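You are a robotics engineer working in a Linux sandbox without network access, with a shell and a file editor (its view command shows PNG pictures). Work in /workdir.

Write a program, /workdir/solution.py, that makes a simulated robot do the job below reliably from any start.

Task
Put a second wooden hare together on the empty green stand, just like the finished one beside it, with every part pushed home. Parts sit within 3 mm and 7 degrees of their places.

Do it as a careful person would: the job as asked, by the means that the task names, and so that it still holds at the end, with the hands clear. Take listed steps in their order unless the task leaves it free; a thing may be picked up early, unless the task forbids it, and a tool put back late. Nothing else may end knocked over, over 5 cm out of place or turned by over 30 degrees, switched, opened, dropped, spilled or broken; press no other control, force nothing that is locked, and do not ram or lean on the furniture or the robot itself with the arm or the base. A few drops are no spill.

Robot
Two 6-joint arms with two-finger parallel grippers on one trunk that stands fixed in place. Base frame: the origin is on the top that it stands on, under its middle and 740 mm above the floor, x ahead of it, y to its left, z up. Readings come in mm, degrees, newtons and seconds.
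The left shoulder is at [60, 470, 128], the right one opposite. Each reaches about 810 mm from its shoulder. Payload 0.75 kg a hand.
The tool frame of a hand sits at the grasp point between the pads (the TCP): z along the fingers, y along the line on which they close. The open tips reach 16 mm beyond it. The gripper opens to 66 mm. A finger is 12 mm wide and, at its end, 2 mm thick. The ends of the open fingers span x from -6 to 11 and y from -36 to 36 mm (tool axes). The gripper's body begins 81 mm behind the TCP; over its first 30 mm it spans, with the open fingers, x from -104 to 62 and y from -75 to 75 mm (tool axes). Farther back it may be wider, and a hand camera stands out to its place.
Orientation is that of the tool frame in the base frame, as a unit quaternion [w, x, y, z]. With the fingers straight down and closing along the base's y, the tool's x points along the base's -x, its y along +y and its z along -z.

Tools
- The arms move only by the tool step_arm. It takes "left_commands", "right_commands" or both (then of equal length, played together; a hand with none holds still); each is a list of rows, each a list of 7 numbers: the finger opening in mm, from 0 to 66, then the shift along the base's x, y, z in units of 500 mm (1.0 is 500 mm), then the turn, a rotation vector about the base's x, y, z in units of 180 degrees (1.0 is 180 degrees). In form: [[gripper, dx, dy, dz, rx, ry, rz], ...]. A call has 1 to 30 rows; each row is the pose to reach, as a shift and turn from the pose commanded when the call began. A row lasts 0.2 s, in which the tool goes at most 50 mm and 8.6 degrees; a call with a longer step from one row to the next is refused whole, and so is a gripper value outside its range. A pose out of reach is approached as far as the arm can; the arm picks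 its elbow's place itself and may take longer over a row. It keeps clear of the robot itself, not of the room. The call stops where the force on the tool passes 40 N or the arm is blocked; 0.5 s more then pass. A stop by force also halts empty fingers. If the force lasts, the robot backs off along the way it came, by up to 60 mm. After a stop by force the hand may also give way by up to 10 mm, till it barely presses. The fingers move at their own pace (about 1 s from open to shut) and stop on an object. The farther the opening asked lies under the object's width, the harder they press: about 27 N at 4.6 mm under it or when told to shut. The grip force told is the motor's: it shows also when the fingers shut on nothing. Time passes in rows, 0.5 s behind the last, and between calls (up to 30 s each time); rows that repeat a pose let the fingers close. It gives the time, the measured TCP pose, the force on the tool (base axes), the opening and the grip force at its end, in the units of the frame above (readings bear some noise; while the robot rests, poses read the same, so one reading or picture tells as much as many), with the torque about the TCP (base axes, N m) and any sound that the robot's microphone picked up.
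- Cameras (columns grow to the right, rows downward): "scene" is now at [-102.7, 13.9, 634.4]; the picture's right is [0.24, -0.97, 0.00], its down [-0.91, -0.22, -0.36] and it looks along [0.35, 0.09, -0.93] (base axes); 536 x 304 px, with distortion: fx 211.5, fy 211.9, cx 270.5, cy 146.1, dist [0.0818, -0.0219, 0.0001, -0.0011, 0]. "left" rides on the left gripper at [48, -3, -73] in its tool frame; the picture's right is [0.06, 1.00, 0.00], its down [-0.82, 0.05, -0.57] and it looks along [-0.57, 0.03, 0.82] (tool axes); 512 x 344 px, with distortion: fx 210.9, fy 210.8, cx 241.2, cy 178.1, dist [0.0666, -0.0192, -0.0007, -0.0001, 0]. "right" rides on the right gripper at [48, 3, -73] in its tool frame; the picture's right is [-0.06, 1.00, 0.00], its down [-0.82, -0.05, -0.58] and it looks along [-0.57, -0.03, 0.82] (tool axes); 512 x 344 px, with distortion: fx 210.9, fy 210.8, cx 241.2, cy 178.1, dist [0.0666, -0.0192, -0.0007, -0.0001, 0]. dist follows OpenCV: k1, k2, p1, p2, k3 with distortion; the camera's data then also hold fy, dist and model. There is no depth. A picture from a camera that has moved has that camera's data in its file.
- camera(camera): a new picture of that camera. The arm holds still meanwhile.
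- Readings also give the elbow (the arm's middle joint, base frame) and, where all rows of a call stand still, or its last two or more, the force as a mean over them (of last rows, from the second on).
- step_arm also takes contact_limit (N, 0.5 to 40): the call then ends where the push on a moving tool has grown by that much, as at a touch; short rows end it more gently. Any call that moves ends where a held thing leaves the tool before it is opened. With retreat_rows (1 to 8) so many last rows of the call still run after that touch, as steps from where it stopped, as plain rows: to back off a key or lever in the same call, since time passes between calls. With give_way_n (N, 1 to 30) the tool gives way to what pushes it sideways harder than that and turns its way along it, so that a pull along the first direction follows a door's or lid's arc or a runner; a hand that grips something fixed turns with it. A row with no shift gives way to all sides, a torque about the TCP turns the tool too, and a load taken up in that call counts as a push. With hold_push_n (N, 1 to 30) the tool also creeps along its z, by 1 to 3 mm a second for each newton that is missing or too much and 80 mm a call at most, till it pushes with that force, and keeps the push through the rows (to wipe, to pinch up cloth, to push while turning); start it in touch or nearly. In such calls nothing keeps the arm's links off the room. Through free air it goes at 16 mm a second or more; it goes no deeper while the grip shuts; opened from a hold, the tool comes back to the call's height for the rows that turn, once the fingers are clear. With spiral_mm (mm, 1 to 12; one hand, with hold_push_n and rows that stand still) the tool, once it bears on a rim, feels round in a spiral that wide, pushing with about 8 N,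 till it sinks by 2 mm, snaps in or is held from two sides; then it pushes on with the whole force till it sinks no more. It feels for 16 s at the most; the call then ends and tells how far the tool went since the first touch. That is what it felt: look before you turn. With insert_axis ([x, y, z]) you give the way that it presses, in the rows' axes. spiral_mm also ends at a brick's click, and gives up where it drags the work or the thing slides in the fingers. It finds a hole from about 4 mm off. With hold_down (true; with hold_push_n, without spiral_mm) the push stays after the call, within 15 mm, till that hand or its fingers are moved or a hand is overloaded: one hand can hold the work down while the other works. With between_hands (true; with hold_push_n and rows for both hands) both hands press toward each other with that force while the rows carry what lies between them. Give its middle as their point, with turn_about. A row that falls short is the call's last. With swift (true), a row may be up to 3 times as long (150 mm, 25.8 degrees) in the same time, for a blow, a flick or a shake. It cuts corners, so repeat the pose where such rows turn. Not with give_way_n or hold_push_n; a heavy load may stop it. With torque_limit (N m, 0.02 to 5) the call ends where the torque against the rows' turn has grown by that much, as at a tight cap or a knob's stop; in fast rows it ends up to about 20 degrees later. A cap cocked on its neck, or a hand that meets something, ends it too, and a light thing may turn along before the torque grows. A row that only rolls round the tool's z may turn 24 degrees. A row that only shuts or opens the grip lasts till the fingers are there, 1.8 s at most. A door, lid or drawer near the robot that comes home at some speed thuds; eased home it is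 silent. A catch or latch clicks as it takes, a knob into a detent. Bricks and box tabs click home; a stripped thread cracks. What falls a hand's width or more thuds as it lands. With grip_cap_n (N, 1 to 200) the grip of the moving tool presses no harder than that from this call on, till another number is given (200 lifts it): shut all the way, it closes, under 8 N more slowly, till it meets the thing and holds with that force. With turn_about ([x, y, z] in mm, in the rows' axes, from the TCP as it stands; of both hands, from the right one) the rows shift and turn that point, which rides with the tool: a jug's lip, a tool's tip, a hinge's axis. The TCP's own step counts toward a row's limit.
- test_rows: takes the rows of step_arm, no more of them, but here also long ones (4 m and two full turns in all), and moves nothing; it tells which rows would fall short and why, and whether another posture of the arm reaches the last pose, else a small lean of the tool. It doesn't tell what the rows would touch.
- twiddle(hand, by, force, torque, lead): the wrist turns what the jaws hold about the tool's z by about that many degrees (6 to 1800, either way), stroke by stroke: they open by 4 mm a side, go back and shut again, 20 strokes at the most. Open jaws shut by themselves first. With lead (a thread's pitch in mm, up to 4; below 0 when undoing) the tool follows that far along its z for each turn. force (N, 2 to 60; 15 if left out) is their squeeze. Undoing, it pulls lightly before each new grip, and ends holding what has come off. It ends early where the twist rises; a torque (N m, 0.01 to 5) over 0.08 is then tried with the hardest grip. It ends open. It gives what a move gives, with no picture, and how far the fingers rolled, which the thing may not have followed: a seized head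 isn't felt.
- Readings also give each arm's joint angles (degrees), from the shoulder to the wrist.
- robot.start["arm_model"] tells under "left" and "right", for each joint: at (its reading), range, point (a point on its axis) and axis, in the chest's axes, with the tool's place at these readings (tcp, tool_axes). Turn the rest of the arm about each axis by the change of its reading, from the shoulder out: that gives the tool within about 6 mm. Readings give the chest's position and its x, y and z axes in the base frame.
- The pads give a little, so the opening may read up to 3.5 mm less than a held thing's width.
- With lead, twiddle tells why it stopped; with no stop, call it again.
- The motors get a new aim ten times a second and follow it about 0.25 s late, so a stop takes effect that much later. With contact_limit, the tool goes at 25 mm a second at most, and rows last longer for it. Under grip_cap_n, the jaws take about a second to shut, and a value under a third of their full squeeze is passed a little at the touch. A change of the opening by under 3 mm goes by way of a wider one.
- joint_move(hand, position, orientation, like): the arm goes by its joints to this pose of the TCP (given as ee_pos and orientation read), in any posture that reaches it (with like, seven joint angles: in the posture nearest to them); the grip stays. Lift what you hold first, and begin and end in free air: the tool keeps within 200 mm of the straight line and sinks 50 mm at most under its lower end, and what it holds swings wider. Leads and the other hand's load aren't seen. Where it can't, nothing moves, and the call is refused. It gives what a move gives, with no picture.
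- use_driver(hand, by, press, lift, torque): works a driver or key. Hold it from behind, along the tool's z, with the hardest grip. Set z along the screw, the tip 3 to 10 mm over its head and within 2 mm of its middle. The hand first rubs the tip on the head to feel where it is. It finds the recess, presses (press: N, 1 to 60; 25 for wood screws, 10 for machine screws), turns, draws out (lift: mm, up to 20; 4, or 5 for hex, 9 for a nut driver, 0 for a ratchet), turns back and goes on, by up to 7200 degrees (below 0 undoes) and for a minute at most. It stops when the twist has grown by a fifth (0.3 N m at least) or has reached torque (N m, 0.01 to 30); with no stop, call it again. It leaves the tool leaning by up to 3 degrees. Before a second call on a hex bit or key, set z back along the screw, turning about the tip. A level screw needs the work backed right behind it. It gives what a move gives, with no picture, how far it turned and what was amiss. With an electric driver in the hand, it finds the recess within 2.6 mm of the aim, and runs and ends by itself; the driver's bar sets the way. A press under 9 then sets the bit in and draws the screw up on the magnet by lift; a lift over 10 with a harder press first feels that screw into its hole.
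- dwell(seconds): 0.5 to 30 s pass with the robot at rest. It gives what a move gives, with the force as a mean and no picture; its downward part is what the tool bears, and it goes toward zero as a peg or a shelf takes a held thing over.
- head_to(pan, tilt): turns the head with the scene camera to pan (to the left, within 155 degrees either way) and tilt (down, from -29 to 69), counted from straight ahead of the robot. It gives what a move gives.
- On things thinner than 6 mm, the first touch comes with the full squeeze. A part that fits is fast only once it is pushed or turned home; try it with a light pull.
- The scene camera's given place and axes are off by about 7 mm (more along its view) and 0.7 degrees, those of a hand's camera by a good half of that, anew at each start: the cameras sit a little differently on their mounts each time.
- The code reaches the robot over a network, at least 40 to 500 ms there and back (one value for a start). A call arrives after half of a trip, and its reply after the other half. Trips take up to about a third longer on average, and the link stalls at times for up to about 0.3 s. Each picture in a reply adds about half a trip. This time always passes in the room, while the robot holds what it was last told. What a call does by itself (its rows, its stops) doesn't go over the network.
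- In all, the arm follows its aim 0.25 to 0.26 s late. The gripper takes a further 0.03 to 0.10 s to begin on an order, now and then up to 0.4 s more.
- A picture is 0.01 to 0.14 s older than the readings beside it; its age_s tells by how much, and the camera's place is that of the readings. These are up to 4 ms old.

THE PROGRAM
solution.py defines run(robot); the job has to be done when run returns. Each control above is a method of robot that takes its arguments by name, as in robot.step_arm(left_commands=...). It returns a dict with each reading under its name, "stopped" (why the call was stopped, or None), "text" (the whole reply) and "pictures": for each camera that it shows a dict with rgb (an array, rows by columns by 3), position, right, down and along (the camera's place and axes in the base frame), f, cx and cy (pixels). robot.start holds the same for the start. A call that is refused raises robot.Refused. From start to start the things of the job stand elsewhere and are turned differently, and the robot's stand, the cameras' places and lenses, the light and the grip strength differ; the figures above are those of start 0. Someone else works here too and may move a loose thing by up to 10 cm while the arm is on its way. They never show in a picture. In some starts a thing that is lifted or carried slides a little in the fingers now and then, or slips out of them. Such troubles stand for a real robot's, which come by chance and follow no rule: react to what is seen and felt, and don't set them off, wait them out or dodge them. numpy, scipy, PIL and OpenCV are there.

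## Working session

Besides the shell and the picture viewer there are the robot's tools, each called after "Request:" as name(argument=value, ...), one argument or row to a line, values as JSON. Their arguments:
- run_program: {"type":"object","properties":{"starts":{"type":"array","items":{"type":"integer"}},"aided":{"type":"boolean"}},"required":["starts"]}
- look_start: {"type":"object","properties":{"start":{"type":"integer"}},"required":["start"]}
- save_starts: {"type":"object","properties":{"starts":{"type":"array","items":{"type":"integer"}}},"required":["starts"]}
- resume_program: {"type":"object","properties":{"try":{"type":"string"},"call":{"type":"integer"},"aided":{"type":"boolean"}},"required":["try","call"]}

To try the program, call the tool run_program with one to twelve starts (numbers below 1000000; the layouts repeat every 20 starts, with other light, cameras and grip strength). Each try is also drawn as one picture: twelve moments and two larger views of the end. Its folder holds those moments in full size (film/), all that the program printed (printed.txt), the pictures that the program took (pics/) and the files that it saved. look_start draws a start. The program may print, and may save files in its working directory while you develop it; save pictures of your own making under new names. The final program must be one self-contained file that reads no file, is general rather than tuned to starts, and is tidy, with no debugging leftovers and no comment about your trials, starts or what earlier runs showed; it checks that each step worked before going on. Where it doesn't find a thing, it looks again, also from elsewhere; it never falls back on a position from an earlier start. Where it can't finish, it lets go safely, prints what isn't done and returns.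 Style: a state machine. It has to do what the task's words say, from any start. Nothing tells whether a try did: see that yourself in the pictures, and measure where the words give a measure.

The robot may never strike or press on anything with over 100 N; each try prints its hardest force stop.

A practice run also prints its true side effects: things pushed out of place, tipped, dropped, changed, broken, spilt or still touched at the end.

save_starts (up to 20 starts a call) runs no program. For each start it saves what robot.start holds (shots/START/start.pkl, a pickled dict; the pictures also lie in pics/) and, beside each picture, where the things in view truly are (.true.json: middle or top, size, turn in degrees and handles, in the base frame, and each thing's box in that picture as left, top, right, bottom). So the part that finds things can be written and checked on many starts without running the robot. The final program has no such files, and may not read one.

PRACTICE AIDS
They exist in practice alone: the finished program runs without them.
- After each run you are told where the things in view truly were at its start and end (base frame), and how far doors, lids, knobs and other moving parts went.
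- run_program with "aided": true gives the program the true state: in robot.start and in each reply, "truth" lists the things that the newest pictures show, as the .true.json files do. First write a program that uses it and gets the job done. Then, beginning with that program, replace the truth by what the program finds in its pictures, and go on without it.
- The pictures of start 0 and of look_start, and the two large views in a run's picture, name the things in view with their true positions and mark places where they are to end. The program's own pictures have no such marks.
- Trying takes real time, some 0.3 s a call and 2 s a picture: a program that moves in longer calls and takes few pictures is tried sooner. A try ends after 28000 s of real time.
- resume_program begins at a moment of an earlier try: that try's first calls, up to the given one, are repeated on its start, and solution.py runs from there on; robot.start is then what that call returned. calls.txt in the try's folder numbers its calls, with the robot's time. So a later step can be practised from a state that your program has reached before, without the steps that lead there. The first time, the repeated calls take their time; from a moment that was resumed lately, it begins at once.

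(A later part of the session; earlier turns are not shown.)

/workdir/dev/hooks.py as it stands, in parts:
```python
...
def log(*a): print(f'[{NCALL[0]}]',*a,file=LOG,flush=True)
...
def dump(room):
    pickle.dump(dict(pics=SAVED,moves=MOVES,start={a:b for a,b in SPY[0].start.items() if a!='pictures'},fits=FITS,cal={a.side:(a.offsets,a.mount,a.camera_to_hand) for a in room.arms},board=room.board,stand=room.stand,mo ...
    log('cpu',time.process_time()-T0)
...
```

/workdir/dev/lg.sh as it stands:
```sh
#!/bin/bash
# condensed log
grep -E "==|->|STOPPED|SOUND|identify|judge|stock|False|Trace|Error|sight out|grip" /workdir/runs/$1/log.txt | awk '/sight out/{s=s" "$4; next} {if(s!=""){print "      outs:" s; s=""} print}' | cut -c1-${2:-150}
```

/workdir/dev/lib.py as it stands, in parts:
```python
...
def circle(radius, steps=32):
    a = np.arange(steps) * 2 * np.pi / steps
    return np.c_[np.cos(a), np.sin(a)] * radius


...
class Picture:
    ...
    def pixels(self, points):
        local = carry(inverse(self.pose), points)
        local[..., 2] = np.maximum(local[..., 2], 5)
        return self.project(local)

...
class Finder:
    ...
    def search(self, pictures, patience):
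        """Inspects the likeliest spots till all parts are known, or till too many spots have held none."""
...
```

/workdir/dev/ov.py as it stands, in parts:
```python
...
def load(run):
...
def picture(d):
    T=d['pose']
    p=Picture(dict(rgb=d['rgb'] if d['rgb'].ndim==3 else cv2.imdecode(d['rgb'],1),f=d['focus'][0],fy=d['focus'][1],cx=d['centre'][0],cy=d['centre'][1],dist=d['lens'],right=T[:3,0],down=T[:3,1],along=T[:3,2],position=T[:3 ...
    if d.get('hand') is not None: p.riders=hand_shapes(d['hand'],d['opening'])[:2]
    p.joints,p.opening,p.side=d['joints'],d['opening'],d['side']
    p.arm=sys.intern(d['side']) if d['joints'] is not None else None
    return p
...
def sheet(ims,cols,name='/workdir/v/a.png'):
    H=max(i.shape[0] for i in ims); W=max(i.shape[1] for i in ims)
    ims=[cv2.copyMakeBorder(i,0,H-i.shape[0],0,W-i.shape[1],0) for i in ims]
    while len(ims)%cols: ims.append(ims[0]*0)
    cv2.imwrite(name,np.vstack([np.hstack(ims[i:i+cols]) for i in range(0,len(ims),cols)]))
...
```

View /workdir/v/a.png

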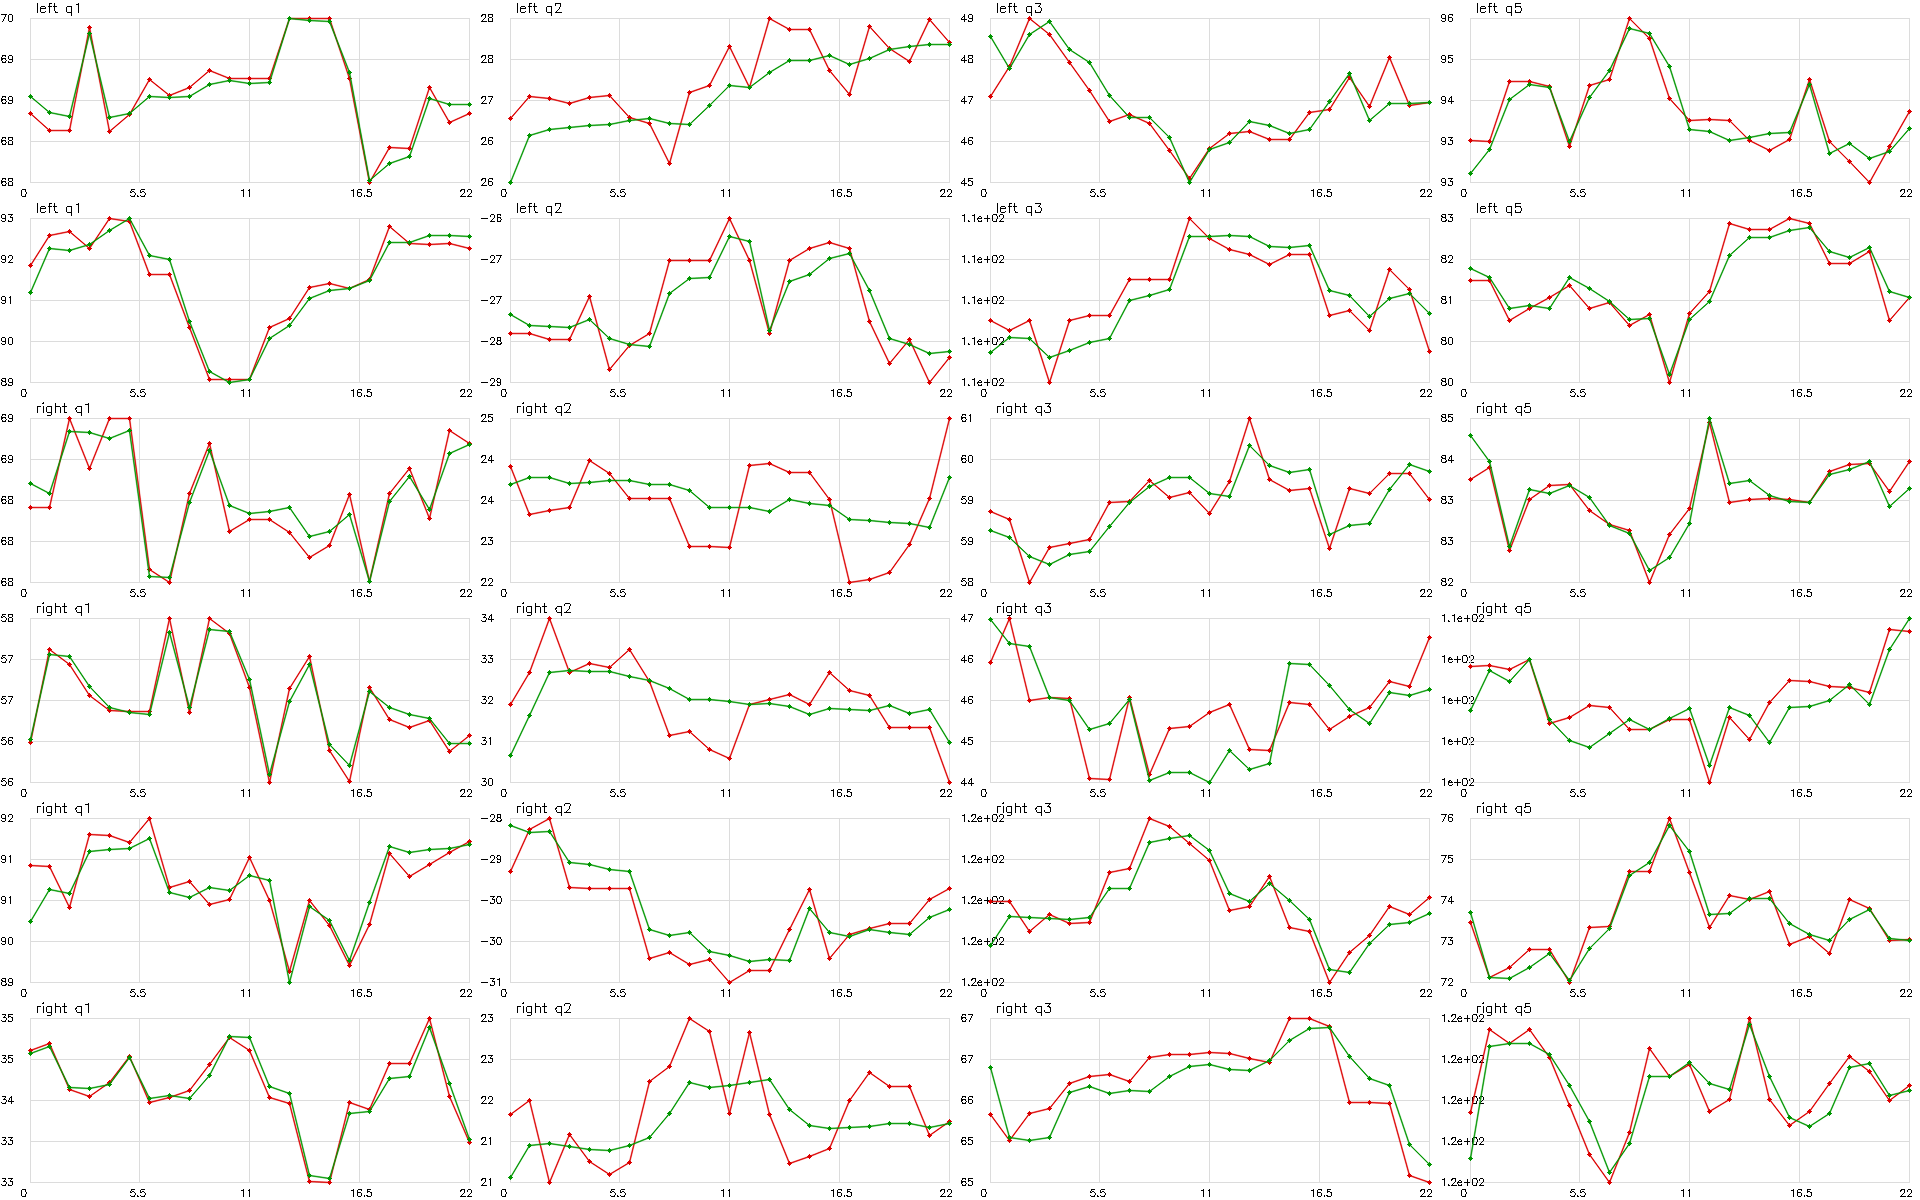

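```bash
cd /workdir/dev; export OMP_NUM_THREADS=1; awk -F'[][]' '$2>=620 && $2<=637' ../runs/016_start7/log.txt | cut -c1-150; echo; awk -F'[][]' '($2>=529 && $2<=540) || ($2>=576 && $2<=590)' ../runs/016_start14/log.txt | cut -c1-150
```

```text
[620]    held True [-0.13 -0.09 -0.19  0.15 -0.08 -0.2 ] 0.43/91 pic182 w16.3 0.1s
[620] == carry t=864 cpu=212 arm
[620]   -> (1, 0) False
[620] == line_up t=864 cpu=212 arm
[622]    held True [ 0.12  0.06 -0.   -0.38  0.13  0.38] 0.49/60 pic183 w16.3 0.0s
[622]    hare True [-2.44 -3.77 -0.11 -0.13 -0.12  0.82] 0.55/264 pic[183]
[622]   sight out 26.24 aside [-1.04  0.    0.34] turn [ 0.19 -0.1  -0.58]
[624]    held True [ 0.1  -0.08 -0.23  0.16  0.04 -0.5 ] 0.46/62 pic184 w16.3 0.0s
[624]    hare True [ 0.06 -0.32 -0.06 -0.11 -0.09 -0.06] 0.51/278 pic[184]
[624]   sight out 21.89 aside [0.96 0.   0.09] turn [ 0.03  0.27 -0.39]
[627]    creep left 0.6 strain [-0.02  0.58 -0.  ] calls 3 F [-2.2 -4.   0. ]
[628]    held True [ 0.11 -0.01  0.27  0.04  0.23  0.3 ] 0.53/60 pic185 w16.3 0.0s
[628]    hare True [-0.11  0.3   0.08 -0.06  0.07 -0.06] 0.55/300 pic[185]
[628]   sight out 16.88 aside [-0.67  0.   -0.47] turn [ 0.24 -0.2  -0.21]
[629]    creep left 0.5 strain [-0.02  0.58 -0.  ] calls 1 F [-1.1 -2.1 -0.1]
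[630]    held True [-0.14  0.   -0.43  0.01 -0.08 -0.11] 0.35/57 pic186 w16.3 0.0s
[630]    hare True [ 0.35 -0.18 -0.22 -0.   -0.16 -0.17] 0.51/341 pic[186]
[630]   sight out 13.88 aside [-0.    0.    1.15] turn [-0.54  0.14  1.36]
[632]    held True [ 0.14 -0.08  0.51 -0.4   0.16  0.07] 0.44/58 pic187 w16.3 0.0s
[632]    hare True [-0.27  0.07  0.12  0.01  0.07  0.15] 0.52/323 pic[187]
[632]   sight out 13.92 aside [-1.07  0.   -0.65] turn [-0.29 -1.09  0.23]
[634]    held True [-2.27  0.05 12.01  0.32 47.33 -0.3 ] 0.42/28 pic188 w16.3 0.2s
[634]    hare True [-0.06  0.1  -0.05  0.05 -0.05 -0.17] 0.43/362 pic[188]
[634]   sight out 0.05 aside [  0.69   0.   -20.02] turn [46.63 -0.51  1.62]
[636]    STOPPED stopped in row 8 (right hand): the force on the tool passed its limit at 47 N (the readings are from after the stop); the commanded p
[636] == recover t=879 cpu=215 arm

[530]    creep left -0.3 strain [0.   0.   0.77] calls 5 F [ 2.6  2.1 -2. ]
[531]    held True [-0.01  0.09 -0.12 -0.52 -0.43 -0.3 ] 0.23/115 pic173 w16.5 0.2s
[531] == carry t=665 cpu=121 arm
[531]   -> (0, 0) False
[531] == line_up t=665 cpu=121 arm
[533] == recover t=671 cpu=122 arm
[540]    creep left 17.0 strain [ 0.    0.   14.03] calls 7 F [2.6 8.6 3.7]
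[540] == carry t=677 cpu=122 arm
[540]   -> None [335.8  58.3  12.4] h0.0 t65.8
[540] == set_down t=677 cpu=126 arm
[576]    held True [-0.05 -0.12  0.27 -0.41 -0.33 -0.49] 0.33/77 pic179 w16.5 0.2s
[576] == carry t=724 cpu=129 arm
[576]   -> (0, 0) False
[576] == line_up t=724 cpu=129 arm
[578]    held True [-0.07 -0.01  0.19 -0.18 -0.16  0.1 ] 0.42/45 pic180 w16.5 0.1s
[578]    hare True [ 1.8  -1.22  0.59 -0.21 -0.18  0.31] 0.39/445 pic[180]
[578]   sight out 34.31 aside [-2.49  0.    0.98] turn [-0.1   0.9   0.28]
[580]    held True [-0.03 -0.02 -0.18 -0.03  0.22 -0.06] 0.38/43 pic181 w16.5 0.1s
[580]    hare True [-0.33  0.15 -0.42 -0.13 -0.05  0.1 ] 0.44/513 pic[181]
[580]   sight out 23.48 aside [-0.58  0.   -1.6 ] turn [0.6  0.61 0.54]
[583]    creep left 0.4 strain [0.   0.   0.13] calls 3 F [-2.   3.9  0.3]
[584]    held True [ 0.54  0.1  10.64  0.19 41.62 -0.04] 0.46/23 pic182 w16.5 0.4s
[584]    hare True [-0.39 -0.18  0.   -0.22 -0.05 -0.2 ] 0.39/566 pic[182]
[584]   sight out 4.51 aside [ -0.51   0.   -18.37] turn [41.8  -0.38 -0.39]
[584]    creep left -9.0 strain [0.   0.   0.13] calls 0 F [-2.   3.9  0.3]
[585]    held True [ 0.05  0.04 -0.03  0.05  0.03  0.03] 0.35/23 pic183 w16.5 0.1s
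[585]    hare True [-0.05  0.56  0.15 -0.06  0.05  0.29] 0.34/566 pic[183]
[585]   sight out 4.16 aside [ -0.45   0.   -18.41] turn [41.9  -0.49 -0.51]
[587]    held True [-0.31 -0.24 -0.17 -0.43  0.24 -0.07] 0.37/66 pic184 w16.5 0.3s
[587]    hare True [ 3.06 -0.69 -0.41  0.31 -0.23 -0.35] 0.37/300 pic[184]
[587]   sight out 66.39 aside [ 77.05   0.   -24.43] turn [33.38 -6.46 20.19]
[589]    held False [0. 0. 0. 0. 0. 0.] 0.21/82 pic185 w16.5 0.3s
[589] == recover t=740 cpu=133 arm
```

```bash
cd /workdir/dev; export OMP_NUM_THREADS=1; python ov.py 4 016_start7 182 183 187 188 016_start14 173 179 181 182
```

```text
(no output)
```

View /workdir/v/a.png

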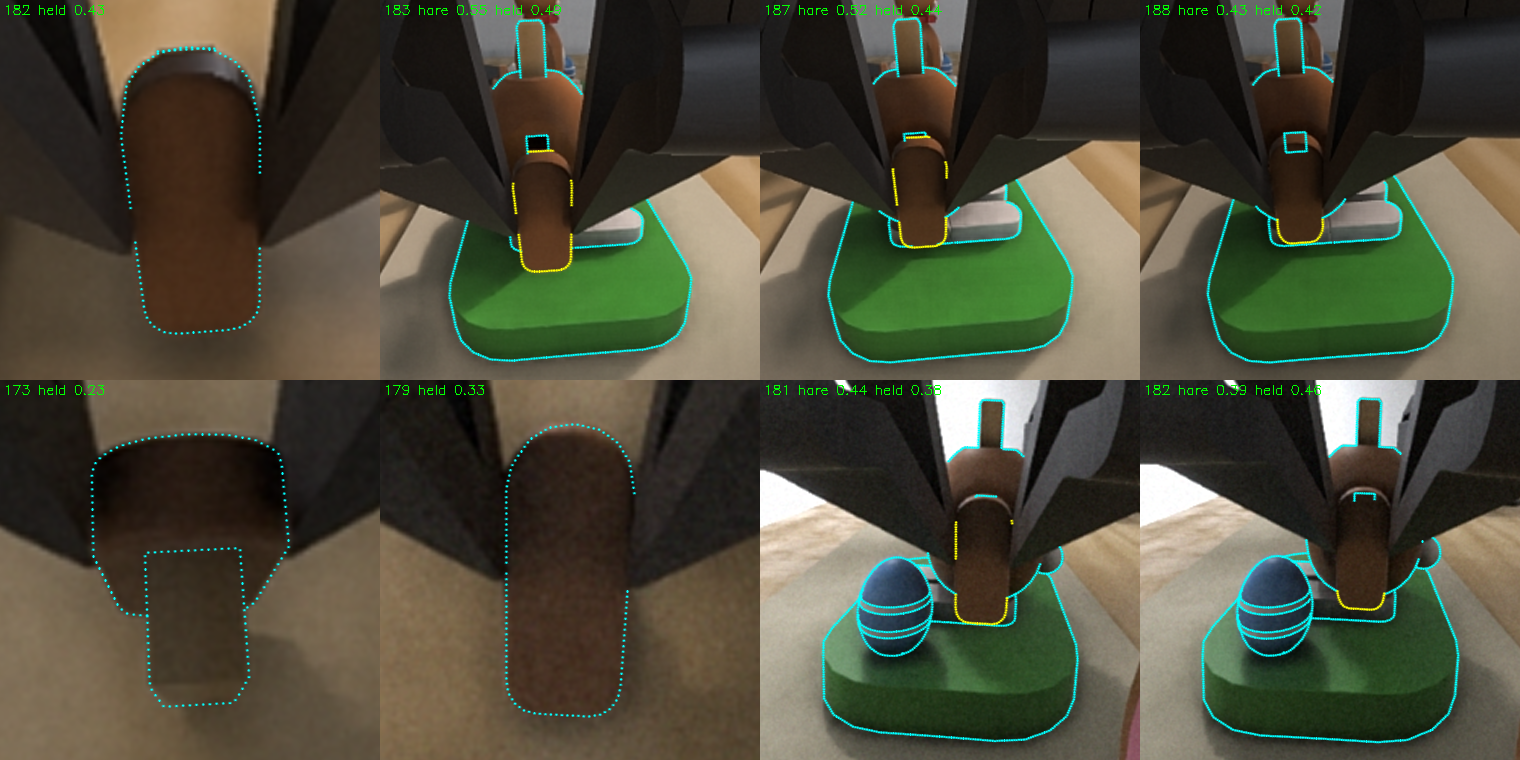

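```bash
cd /workdir/dev; export OMP_NUM_THREADS=1; awk -F'[][]' '($2>=814 && $2<=845)' ../runs/016_start14/log.txt | cut -c1-150;  python ov.py 4 016_start15 248 249 016_start7 269 270 016_start14 254 257 259 262
```

```text
[814]    held True [ -0.57   0.22  13.71  -0.68 -31.38  -0.5 ] 0.43/90 pic252 w4.9 0.4s
[814] == carry t=1082 cpu=175 ear
[814]   -> (0, 0) False
[814] == line_up t=1082 cpu=175 ear
[816]    held True [ 1.27  0.2  13.72 -0.32  4.82  0.33] 0.45/44 pic253 w4.9 0.3s
[816]    hare True [ 0.49 -1.46  0.38  0.28 -0.37 -0.32] 0.52/436 pic[253]
[816]   sight out 19.36 aside [-1.89  2.02  0.  ] turn [-4.56 -1.39  1.04]
[818]    held True [ 0.13 -0.13  0.11  0.11 -0.43 -0.12] 0.45/42 pic254 w4.9 0.0s
[818]    hare True [-0.39  0.23  0.21 -0.02 -0.04 -0.24] 0.49/404 pic[254]
[818]   sight out 21.11 aside [0.64 0.31 0.  ] turn [ 0.82 -0.09  0.04]
[820]    creep left 0.6 strain [0.   0.   0.09] calls 2 F [2.3 5.5 2.1]
[821]    held True [-0.25  0.1  -0.16 -0.27  0.49  0.12] 0.42/40 pic255 w4.9 0.0s
[821]    hare True [ 0.7  -0.   -0.46  0.09  0.03 -0.08] 0.49/402 pic[255]
[821]   sight out 16.25 aside [-1.58 -1.31  0.  ] turn [ 0.13  0.66 -0.37]
[823]    creep left -0.3 strain [-0.    0.   -0.42] calls 2 F [2.3 6.9 1.5]
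[824]    held True [ 0.01  0.01  0.01 -0.07 -0.01  0.09] 0.41/38 pic256 w4.9 0.0s
[824]    hare True [-0.34  0.22  0.45 -0.03 -0.11  0.  ] 0.50/425 pic[256]
[824]   sight out 11.74 aside [1.65 0.6  0.  ] turn [-0.53  1.15 -0.1 ]
[826]    held True [ 0.25 -0.09  0.08  0.29 -0.48 -0.22] 0.46/40 pic257 w4.9 0.0s
[826]    hare True [-0.15 -0.1  -0.29 -0.04  0.02  0.15] 0.47/417 pic[257]
[826]   sight out 18.60 aside [1.12 0.63 0.  ] turn [1.59 0.7  0.39]
[828]    held True [-0.25 -0.04 -0.1   0.18 -0.09 -0.05] 0.48/37 pic258 w4.9 0.0s
[828]    hare True [-0.11 -0.27 -0.13  0.01  0.26 -0.41] 0.48/413 pic[258]
[828]   sight out 9.40 aside [0.12 0.07 0.  ] turn [ 1.25 -0.64 -0.42]
[830]    creep left 0.4 strain [-0.    0.   -0.42] calls 2 F [-0.5 -2.  -0.6]
[831]    held True [ 0.21 -0.02  0.14 -0.08  0.22  0.12] 0.35/29 pic259 w4.9 0.0s
[831]    hare True [ 0.3   0.01 -0.23 -0.08  0.02  0.15] 0.48/407 pic[259]
[831]   sight out 7.55 aside [-0.15 -1.37  0.  ] turn [ 1.02 -0.67  0.27]
[831] == push_home t=1098 cpu=178 ear
[835]    creep left -1.0 strain [-0.    0.   -0.42] calls 4 F [1.2 0.9 1.2]
[836]    held True [ 4.44  0.16 -1.63 -0.09  6.19  0.08] 0.27/24 pic260 w4.9 0.2s
[836]    hare True [-0.33  0.22  0.13  0.09  0.04  0.24] 0.47/402 pic[260]
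[836]   sight out -2.59 aside [-0.25 -7.37  0.  ] turn [-6.83 -0.19  0.13]
[837]    grip 20.9 -> 20.9
[838] == check t=1105 cpu=179 ear
[843]    judge ear 0 [ 1.12  0.6  -0.19 -0.45  1.45  0.56] 0.08/85 pic[261, 262] 1.0s
[843] == choose t=1114 cpu=181 
```

View /workdir/v/a.png

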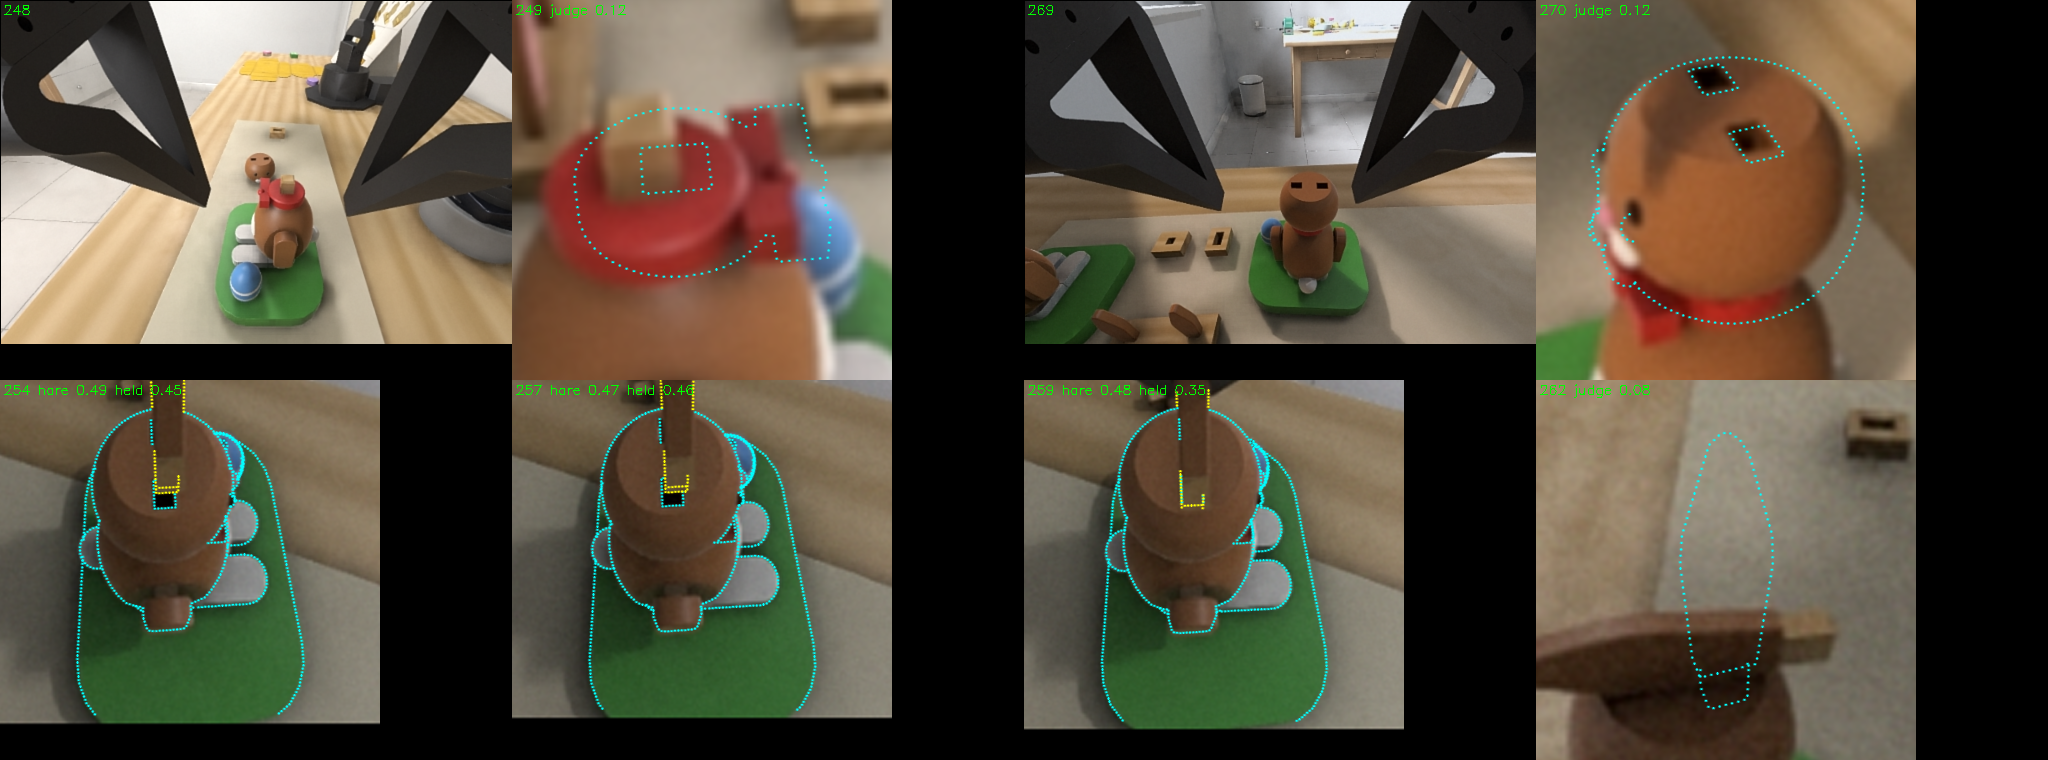

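```bash
cd /workdir/dev; export OMP_NUM_THREADS=1; cat > sl1.py <<'E'
import re,sys,numpy as np
for run in sys.argv[1:]:
    state=''; print(run)
    for l in open(f'/workdir/runs/{run}/log.txt'):
        m=re.search(r'== (\w+) t=\d+ cpu=\d+ ?(\w*)',l)
        if m: state,part=m.groups(); first=True
        m=re.search(r'^\[(\d+)\]\s+held (\w+) \[(.*?)\] (.*)',l)
        if m:
            d=np.array(m[3].split(),float)
            if np.abs(d[:3]).max()>1.3 or np.abs(d[3:]).max()>2.5: print('  ',m[1],state,part,'first' if first else '',d,m[4])
            first=False
E
python sl1.py 016_start7 016_start9 016_start14 016_start15 | cut -c1-130
```

```text
016_start7
   162 pick egg first [-1.300e-01  5.000e-02  3.400e-01 -2.966e+01 -3.000e-01 -5.188e+01] 0.58/284 pic55 w24.2 0.7s
   323 pick egg first [  0.38   0.14  -0.64  -7.18  -0.16 -12.7 ] 0.47/266 pic105 w23.8 0.7s
   427 line_up body first [0.14 0.07 3.6  0.74 1.35 0.05] 0.59/345 pic134 w43.2 0.6s
   634 line_up arm  [-2.27  0.05 12.01  0.32 47.33 -0.3 ] 0.42/28 pic188 w16.3 0.2s
   643 set_down arm first [ 3.580e+00  1.300e-01 -1.293e+01  1.000e-01  4.809e+01 -3.000e-02] 0.37/72 pic189 w16.4 0.2s
   781 line_up arm first [ 0.06 -0.07 -1.34  0.47 -0.4   0.41] 0.57/88 pic229 w16.4 0.0s
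   930 push_home head  [-0.01  0.03 -0.62  2.8   0.79 -0.99] 0.63/198 pic268 w44.2 0.6s
016_start9
   172 pick egg first [ 5.000e-02 -7.000e-02 -4.700e-01 -3.777e+01 -1.870e+00 -6.433e+01] 0.56/297 pic60 w23.8 0.7s
   341 pick egg first [ 2.000e-01 -1.000e-02 -5.000e-02 -3.601e+01  2.160e+00 -6.564e+01] 0.46/303 pic107 w24.0 0.7s
   378 pick egg first [-4.200e-01  1.000e-02 -4.000e-02 -1.308e+01  1.200e-01 -2.655e+01] 0.48/296 pic114 w23.8 0.8s
   537 pick egg first [-2.600e-01 -5.000e-02  7.000e-02 -3.882e+01 -2.420e+00 -6.422e+01] 0.51/288 pic161 w23.2 0.7s
   698 pick egg first [-5.900e-01  1.000e-02  6.000e-02 -6.880e+00  1.300e-01 -1.298e+01] 0.57/308 pic210 w24.2 0.6s
   849 line_up arm  [-2.7   0.06 10.61  0.27 40.89 -0.24] 0.42/24 pic259 w16.2 0.4s
   1011 pick collar first [ 0.34 -0.23  0.49 -0.75 -0.33  2.7 ] 0.54/171 pic303 w28.5 0.1s
   1161 line_up ear  [ -4.75   0.14  12.02   0.58 -17.41   0.09] 0.52/28 pic346 w4.8 0.3s
016_start14
   459 push_home body  [ 1.01 -0.09 -1.71  0.36 -3.35  0.11] 0.22/350 pic153 w43.5 0.7s
   584 line_up arm  [ 5.400e-01  1.000e-01  1.064e+01  1.900e-01  4.162e+01 -4.000e-02] 0.46/23 pic182 w16.5 0.4s
   814 pick ear first [ -0.57   0.22  13.71  -0.68 -31.38  -0.5 ] 0.43/90 pic252 w4.9 0.4s
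   816 line_up ear first [ 1.27  0.2  13.72 -0.32  4.82  0.33] 0.45/44 pic253 w4.9 0.3s
   836 push_home ear first [ 4.44  0.16 -1.63 -0.09  6.19  0.08] 0.27/24 pic260 w4.9 0.2s
   890 line_up ear  [  0.73  -0.34 -10.68   0.66 -36.23  -0.12] 0.35/76 pic279 w4.9 0.4s
   1495 pick ear first [-14.36   0.68  -3.17  -0.29   0.08   1.46] 0.32/119 pic485 w15.1 0.3s
016_start15
   307 pick egg first [ -0.35   0.06  -0.14  -7.49  -0.11 -13.04] 0.45/244 pic102 w21.1 0.6s
   333 pick egg first [-7.000e-02 -4.000e-02 -1.800e-01 -3.870e+01 -1.640e+00 -6.401e+01] 0.51/267 pic108 w24.4 0.7s
   430 line_up egg  [ 0.01 -0.06 -0.09  0.07  2.68 -0.08] 0.49/265 pic139 w24.4 0.1s
   495 pick egg first [  0.09   0.11  -0.21  -6.17   0.73 -13.69] 0.57/271 pic154 w23.7 0.7s
```

```bash
cd /workdir/dev; ./lg.sh 016_start9 130 | grep -v "carry t=\|stock pic.*lost \[\] missing \[\]\|== pick\|== check\|== choose\|-> (\|identify\|inspect\|grip" | sed -n '1,120p'
```

```text
[0] == survey t=0 cpu=0 
[88]   -> feet [ 192.7 -131.2    5.1] h9.5 t0.5 right w 42 open 60 cost 0.0 0.7 z [ 0.01  0.   -1.  ]
[90]    loose False [ 6.76 -3.85  0.52 -0.01 -0.04 -0.03] 0.06/230 pic[39]
[93]   stock pic 40 lost [] missing ['feet']
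[97]   -> feet [ 271.9 -178.4    5.7] h9.3 t0.4 right w 42 open 60 cost 0.0 0.0 z [ 0.01  0.   -1.  ]
[115] == line_up t=256 cpu=71 feet
      outs: 42.72 29.61 28.69 25.39 26.09 21.37
[129] == push_home t=267 cpu=72 feet
      outs: 0.97 1.09 1.03
[155]    judge feet 0 [ 0.04  0.04  0.41 -0.15  0.3  -0.07] 0.59/263 pic[55, 56] 0.1s
[158]   -> egg [ 96.9 113.5  11.2] h78.8 t0.8 left w 26 open 44 cost 0.0 0.0 z [-0.37  0.32 -0.87]
[172] == line_up t=318 cpu=77 egg
      outs: 24.16 16.10 14.20 11.81 11.28 10.56 9.88 20.01 13.57 11.56 9.97 19.61 14.10 11.58 10.76 17.94 12.04 11.78 10.89 21.68 
[307] == recover t=430 cpu=88 egg
[312]   -> None [106.4 -81.1  10. ] h-150.0 t0.0
[312] == set_down t=435 cpu=93 egg
[321] == let_go t=454 cpu=94 egg
[329]   -> egg [107.1 -81.8  11.3] h-149.8 t1.3 right w 26 open 44 cost 0.0 0.0 z [-0.5  -0.02 -0.86]
[341] == line_up t=480 cpu=96 egg
[344]    held False [0. 0. 0. 0. 0. 0.] 0.20/306 pic108 w24.0 0.5s
[344] == recover t=489 cpu=97 egg
[351]   -> None [106.5  78.9  10. ] h-150.0 t0.0
[351] == set_down t=496 cpu=105 egg
[358] == let_go t=513 cpu=105 egg
[365]   -> egg [108.   80.6  10.6] h-149.7 t1.4 right w 26 open 44 cost 0.0 0.0 z [-0.46  0.13 -0.88]
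[378] == line_up t=538 cpu=108 egg
      outs: 28.37 18.84 13.29 10.04 10.28 9.61 21.62 14.39 11.45 10.99 10.40 10.09 20.81 13.38 11.93 11.14 17.22 13.17 11.80 11.39
[503] == recover t=640 cpu=122 egg
[508]   -> None [106.4 -81.1  10. ] h-150.0 t0.0
[508] == set_down t=644 cpu=130 egg
[517] == let_go t=661 cpu=130 egg
[524]   -> egg [106.9 -81.1  10.7] h-149.6 t1.1 left w 26 open 44 cost 0.0 0.0 z [-0.47 -0.12 -0.87]
[537] == line_up t=687 cpu=133 egg
      outs: 33.02 20.89 14.62 11.99 11.00 19.91 13.34 10.91 10.37 10.29 18.15 13.14 11.18 11.08 11.16 11.17 18.85 13.15 11.08 11.3
[665] == recover t=803 cpu=158 egg
[669]   -> None [ 196.4 -121.2   16. ] h-30.0 t0.0
[669] == set_down t=806 cpu=170 egg
[675] == let_go t=825 cpu=171 egg
[682]   -> egg [ 197.3 -121.4   17.1] h-28.9 t0.8 right w 26 open 44 cost 0.0 0.0 z [-0.48 -0.15 -0.86]
[698] == line_up t=853 cpu=173 egg
      outs: 18.94 10.94 11.00 10.95 10.17 10.98 5.13
[713] == push_home t=868 cpu=176 egg
      outs: -0.24
[726]    judge egg 0 [-0.11  0.85 -0.58  0.13  0.    1.38] 0.37/312 pic[219, 220] 0.2s
[729]   -> body [382.7  -7.4  -0.3] h-171.7 t0.2 left w 44 open 62 cost 0.0 0.0 z [ 0.25  0.04 -0.97]
[741] == line_up t=906 cpu=179 body
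      outs: 34.08 15.82 15.90 15.95 14.71 11.73
[753] == push_home t=920 cpu=182 body
      outs: -0.57
[769]    judge body 0 [ 0.54 -0.   -0.13  0.12  0.94  0.49] 0.55/373 pic[232, 233] 0.2s
[772]   -> arm [257.2 112.6  36.8] h-40.8 t0.3 left w 17 open 35 cost 0.0 0.0 z [-0.32 -0.37 -0.87]
[784] == line_up t=960 cpu=184 arm
      outs: 31.75 20.97 15.52 13.79 13.18 12.65 9.86 23.39 16.01 13.33 12.48 13.92 12.46 22.80 15.51 13.26 12.52 22.71 14.12 14.05
[849] == push_home t=1013 cpu=195 arm
      outs: -6.22
[857]    judge arm 0 [-0.51  5.05  0.06 -0.77 -1.01 -0.73] 0.35/64 pic[261, 262] 0.2s
[857] == press t=1027 cpu=197 arm
[876]    judge arm 0 [-0.02  0.76 -0.04 -0.71 -0.35 -2.19] 0.56/63 pic[264, 265] 0.2s
[879]   -> arm [ 307.2 -269.    35.7] h42.2 t0.2 right w 17 open 35 cost 0.0 0.0 z [ 0.34 -0.37 -0.86]
[892] == line_up t=1080 cpu=201 arm
      outs: 30.49 22.40 14.93 13.82 12.43 12.75 9.83 22.97 15.72 13.79 11.64 15.00 9.85 23.68 15.12 12.90 11.32 25.23 16.48 14.46 
[959] == push_home t=1139 cpu=212 arm
      outs: 1.33 1.17 1.36
[977]    judge arm 1 [ 0.68  1.87  0.09 -2.45  1.31 -0.47] 0.68/45 pic[295, 296] 0.3s
[977] == press t=1161 cpu=215 arm
[994]    judge arm 1 [-0.34  0.13  0.44  0.44 -0.75  0.53] 0.69/61 pic[298, 299] 0.3s
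[997]   -> collar [326.3  53.2   9.7] h77.5 t0.5 left w 30 open 48 cost 0.0 0.5 z [-0.    0.01 -1.  ]
[1011] == line_up t=1220 cpu=219 collar
      outs: 42.90 29.53 24.47 21.14 20.82 16.33
[1028] == push_home t=1236 cpu=223 collar
      outs: -0.05
[1044]    judge collar 0 [ 0.04  0.09  0.19  0.29 -0.4  -0.58] 0.58/168 pic[311, 312] 0.3s
[1047]   -> head [ 142.9 -208.3    5.6] h-46.0 t19.8 right w 46 open 64 cost 0.3 0.0 z [ 0.54 -0.13 -0.83]
[1061] == line_up t=1277 cpu=226 head
      outs: 24.35 17.25 16.48 12.73 6.77
[1075] == push_home t=1290 cpu=230 head
      outs: 0.22
[1089]    judge head 0 [-0.12  0.02  0.1   0.    0.59  0.08] 0.66/252 pic[323, 324] 0.4s
[1092]   -> ear [196.3 126.3  19.4] h-0.0 t0.0 left w 6 open 24 cost 0.0 0.0 z [-0.   -0.26 -0.97]
[1106] == line_up t=1330 cpu=234 ear
      outs: 28.12 21.89 13.77 11.39 10.44 10.43 6.88
[1126] == push_home t=1347 cpu=238 ear
      outs: 0.18
[1138]    judge ear 0 [ 0.06 -0.06  0.21  0.23 -0.19  0.1 ] 0.55/95 pic[337, 338] 0.3s
[1141]   -> ear [196.4 178.   19.4] h-0.0 t0.0 left w 6 open 24 cost 0.2 0.0 z [-0. -0. -1.]
[1154] == line_up t=1381 cpu=241 ear
      outs: 20.92 15.93 11.74 1.45 15.30 12.67 11.29 20.59 12.77 13.02 12.57 15.28 15.15 24.10 15.50 12.43
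[1202]    held False [0. 0. 0. 0. 0. 0.] 0.00/0 pic359 w4.8 0.2s
[1202] == recover t=1422 cpu=250 ear
[1211]   -> None False
[1211] == let_go t=1430 cpu=250 ear
[1214]    loose False [0. 0. 0. 0. 0. 0.] 0.00/0 pic[360]
[1217]   stock pic 361 lost [] missing ['ear']
[1263]   stock pic 381 lost [] missing ['ear']
[1309]   stock pic 401 lost [] missing ['ear']
[1355]   stock pic 421 lost [] missing ['ear']
[1401]   stock pic 441 lost [] missing ['ear']
[1405] == review t=1780 cpu=301 
[1416]    judge ear 0 [-0.04 -0.46  0.4   2.87 -0.22 -0.48] 0.48/260 pic[444, 445, 446, 447] 0.5s
[1416]    judge head 0 [-0.26  0.74  0.13 -1.05  0.59  0.42] 0.49/390 pic[444, 445, 446, 447] 0.5s
[1416]    judge collar 0 [ 0.14  0.42  0.08  0.44 -0.03  0.45] 0.54/120 pic[444, 445, 446, 447] 0.6s
[1416]    judge arm 1 [-0.08  0.27  0.01 -0.15  0.08 -1.01] 0.63/56 pic[444, 445, 446, 447] 0.6s
[1416]    judge arm 0 [ 0.02  2.46  0.24 -1.14 -0.89 -1.33] 0.43/57 pic[444, 445, 446, 447] 0.6s
[1416]    judge body 0 [-0.56  0.07 -0.19 -0.87  0.66  0.58] 0.46/268 pic[444, 445, 446, 447] 0.5s
[1416]    judge egg 0 [ 0.52  0.28  0.07 -0.61  0.11 -0.97] 0.33/306 pic[444, 445, 446, 447] 2.0s
[1416]    judge feet 0 [ 0.18 -0.17  0.01  0.02 -0.54 -0.72] 0.58/201 pic[444, 445, 446, 447] 0.6s
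[1416] == press t=1812 cpu=309 ear
[1431]    judge arm 0 [-1.85  1.11  0.69 -0.12  0.62 -0.31] 0.42/54 pic[449, 450] 0.4s
[1431] == review t=1844 cpu=312 
[1441]    judge arm 0 [-1.08  0.2   1.37  0.66  0.08  1.67] 0.40/62 pic[451, 452, 453, 454] 0.5s
[1441]    judge ear 0 [-0.3  -0.42  0.88  1.33 -1.88  4.16] 0.38/266 pic[451, 452, 453, 454] 0.4s
[1441]    judge head 0 [-0.06  0.4   0.09 -0.31 -0.04  0.34] 0.48/411 pic[451, 452, 453, 454] 0.4s
[1441]    judge collar 0 [-0.17  0.15 -0.04  0.93  0.63 -0.36] 0.51/127 pic[451, 452, 453, 454] 0.4s
[1441]    judge arm 1 [ 0.6  -0.29  1.12  1.84  0.68  0.61] 0.60/48 pic[451, 452, 453, 454] 0.4s
[1441]    judge body 0 [-0.06 -0.56 -0.26 -1.26 -0.25 -0.63] 0.48/259 pic[451, 452, 453, 454] 0.4s
[1441]    judge egg 0 [ 0.14  0.71  0.66  0.37 -0.37  0.14] 0.35/464 pic[451, 452, 453, 454] 1.5s
[1441]    judge feet 0 [-0.07  0.05  0.18  0.58 -0.44 -0.9 ] 0.53/204 pic[451, 452, 453, 454] 0.4s
[1441] == finish t=1864 cpu=318 
```

```bash
cd /workdir/dev; export OMP_NUM_THREADS=1
cat > wall1.py <<'E'
from ov import *
ims=[]
for run in sorted(glob.glob('/workdir/runs/01[456]_*/dump.pkl')):
    run=run.split('/')[-2]; D=load(run)
    ds=[d for d in D['pics'][2:] if d['side']!='scene']
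    d=min(ds,key=lambda d:d['pose'][0,2]+.5*abs(d['pose'][2,2])); p=picture(d)
    im=np.ascontiguousarray(p.image[:,:,::-1].astype(np.uint8))
    for x,c in ((-100,(0,255,0)),(-200,(0,255,255)),(-300,(0,0,255))):
        P=np.c_[np.full(60,x),np.linspace(-900,900,60),np.zeros(60)]
        for u in p.pixels(P).clip(-999,999): cv2.circle(im,(int(u[0]),int(u[1])),1,c,-1)
    im=np.ascontiguousarray(im[::-1,::-1]); cv2.putText(im,run,(3,14),0,.5,(0,255,0),1); ims.append(im[:230])
sheet(ims,4)
E
python wall1.py
```

```text
(no output)
```

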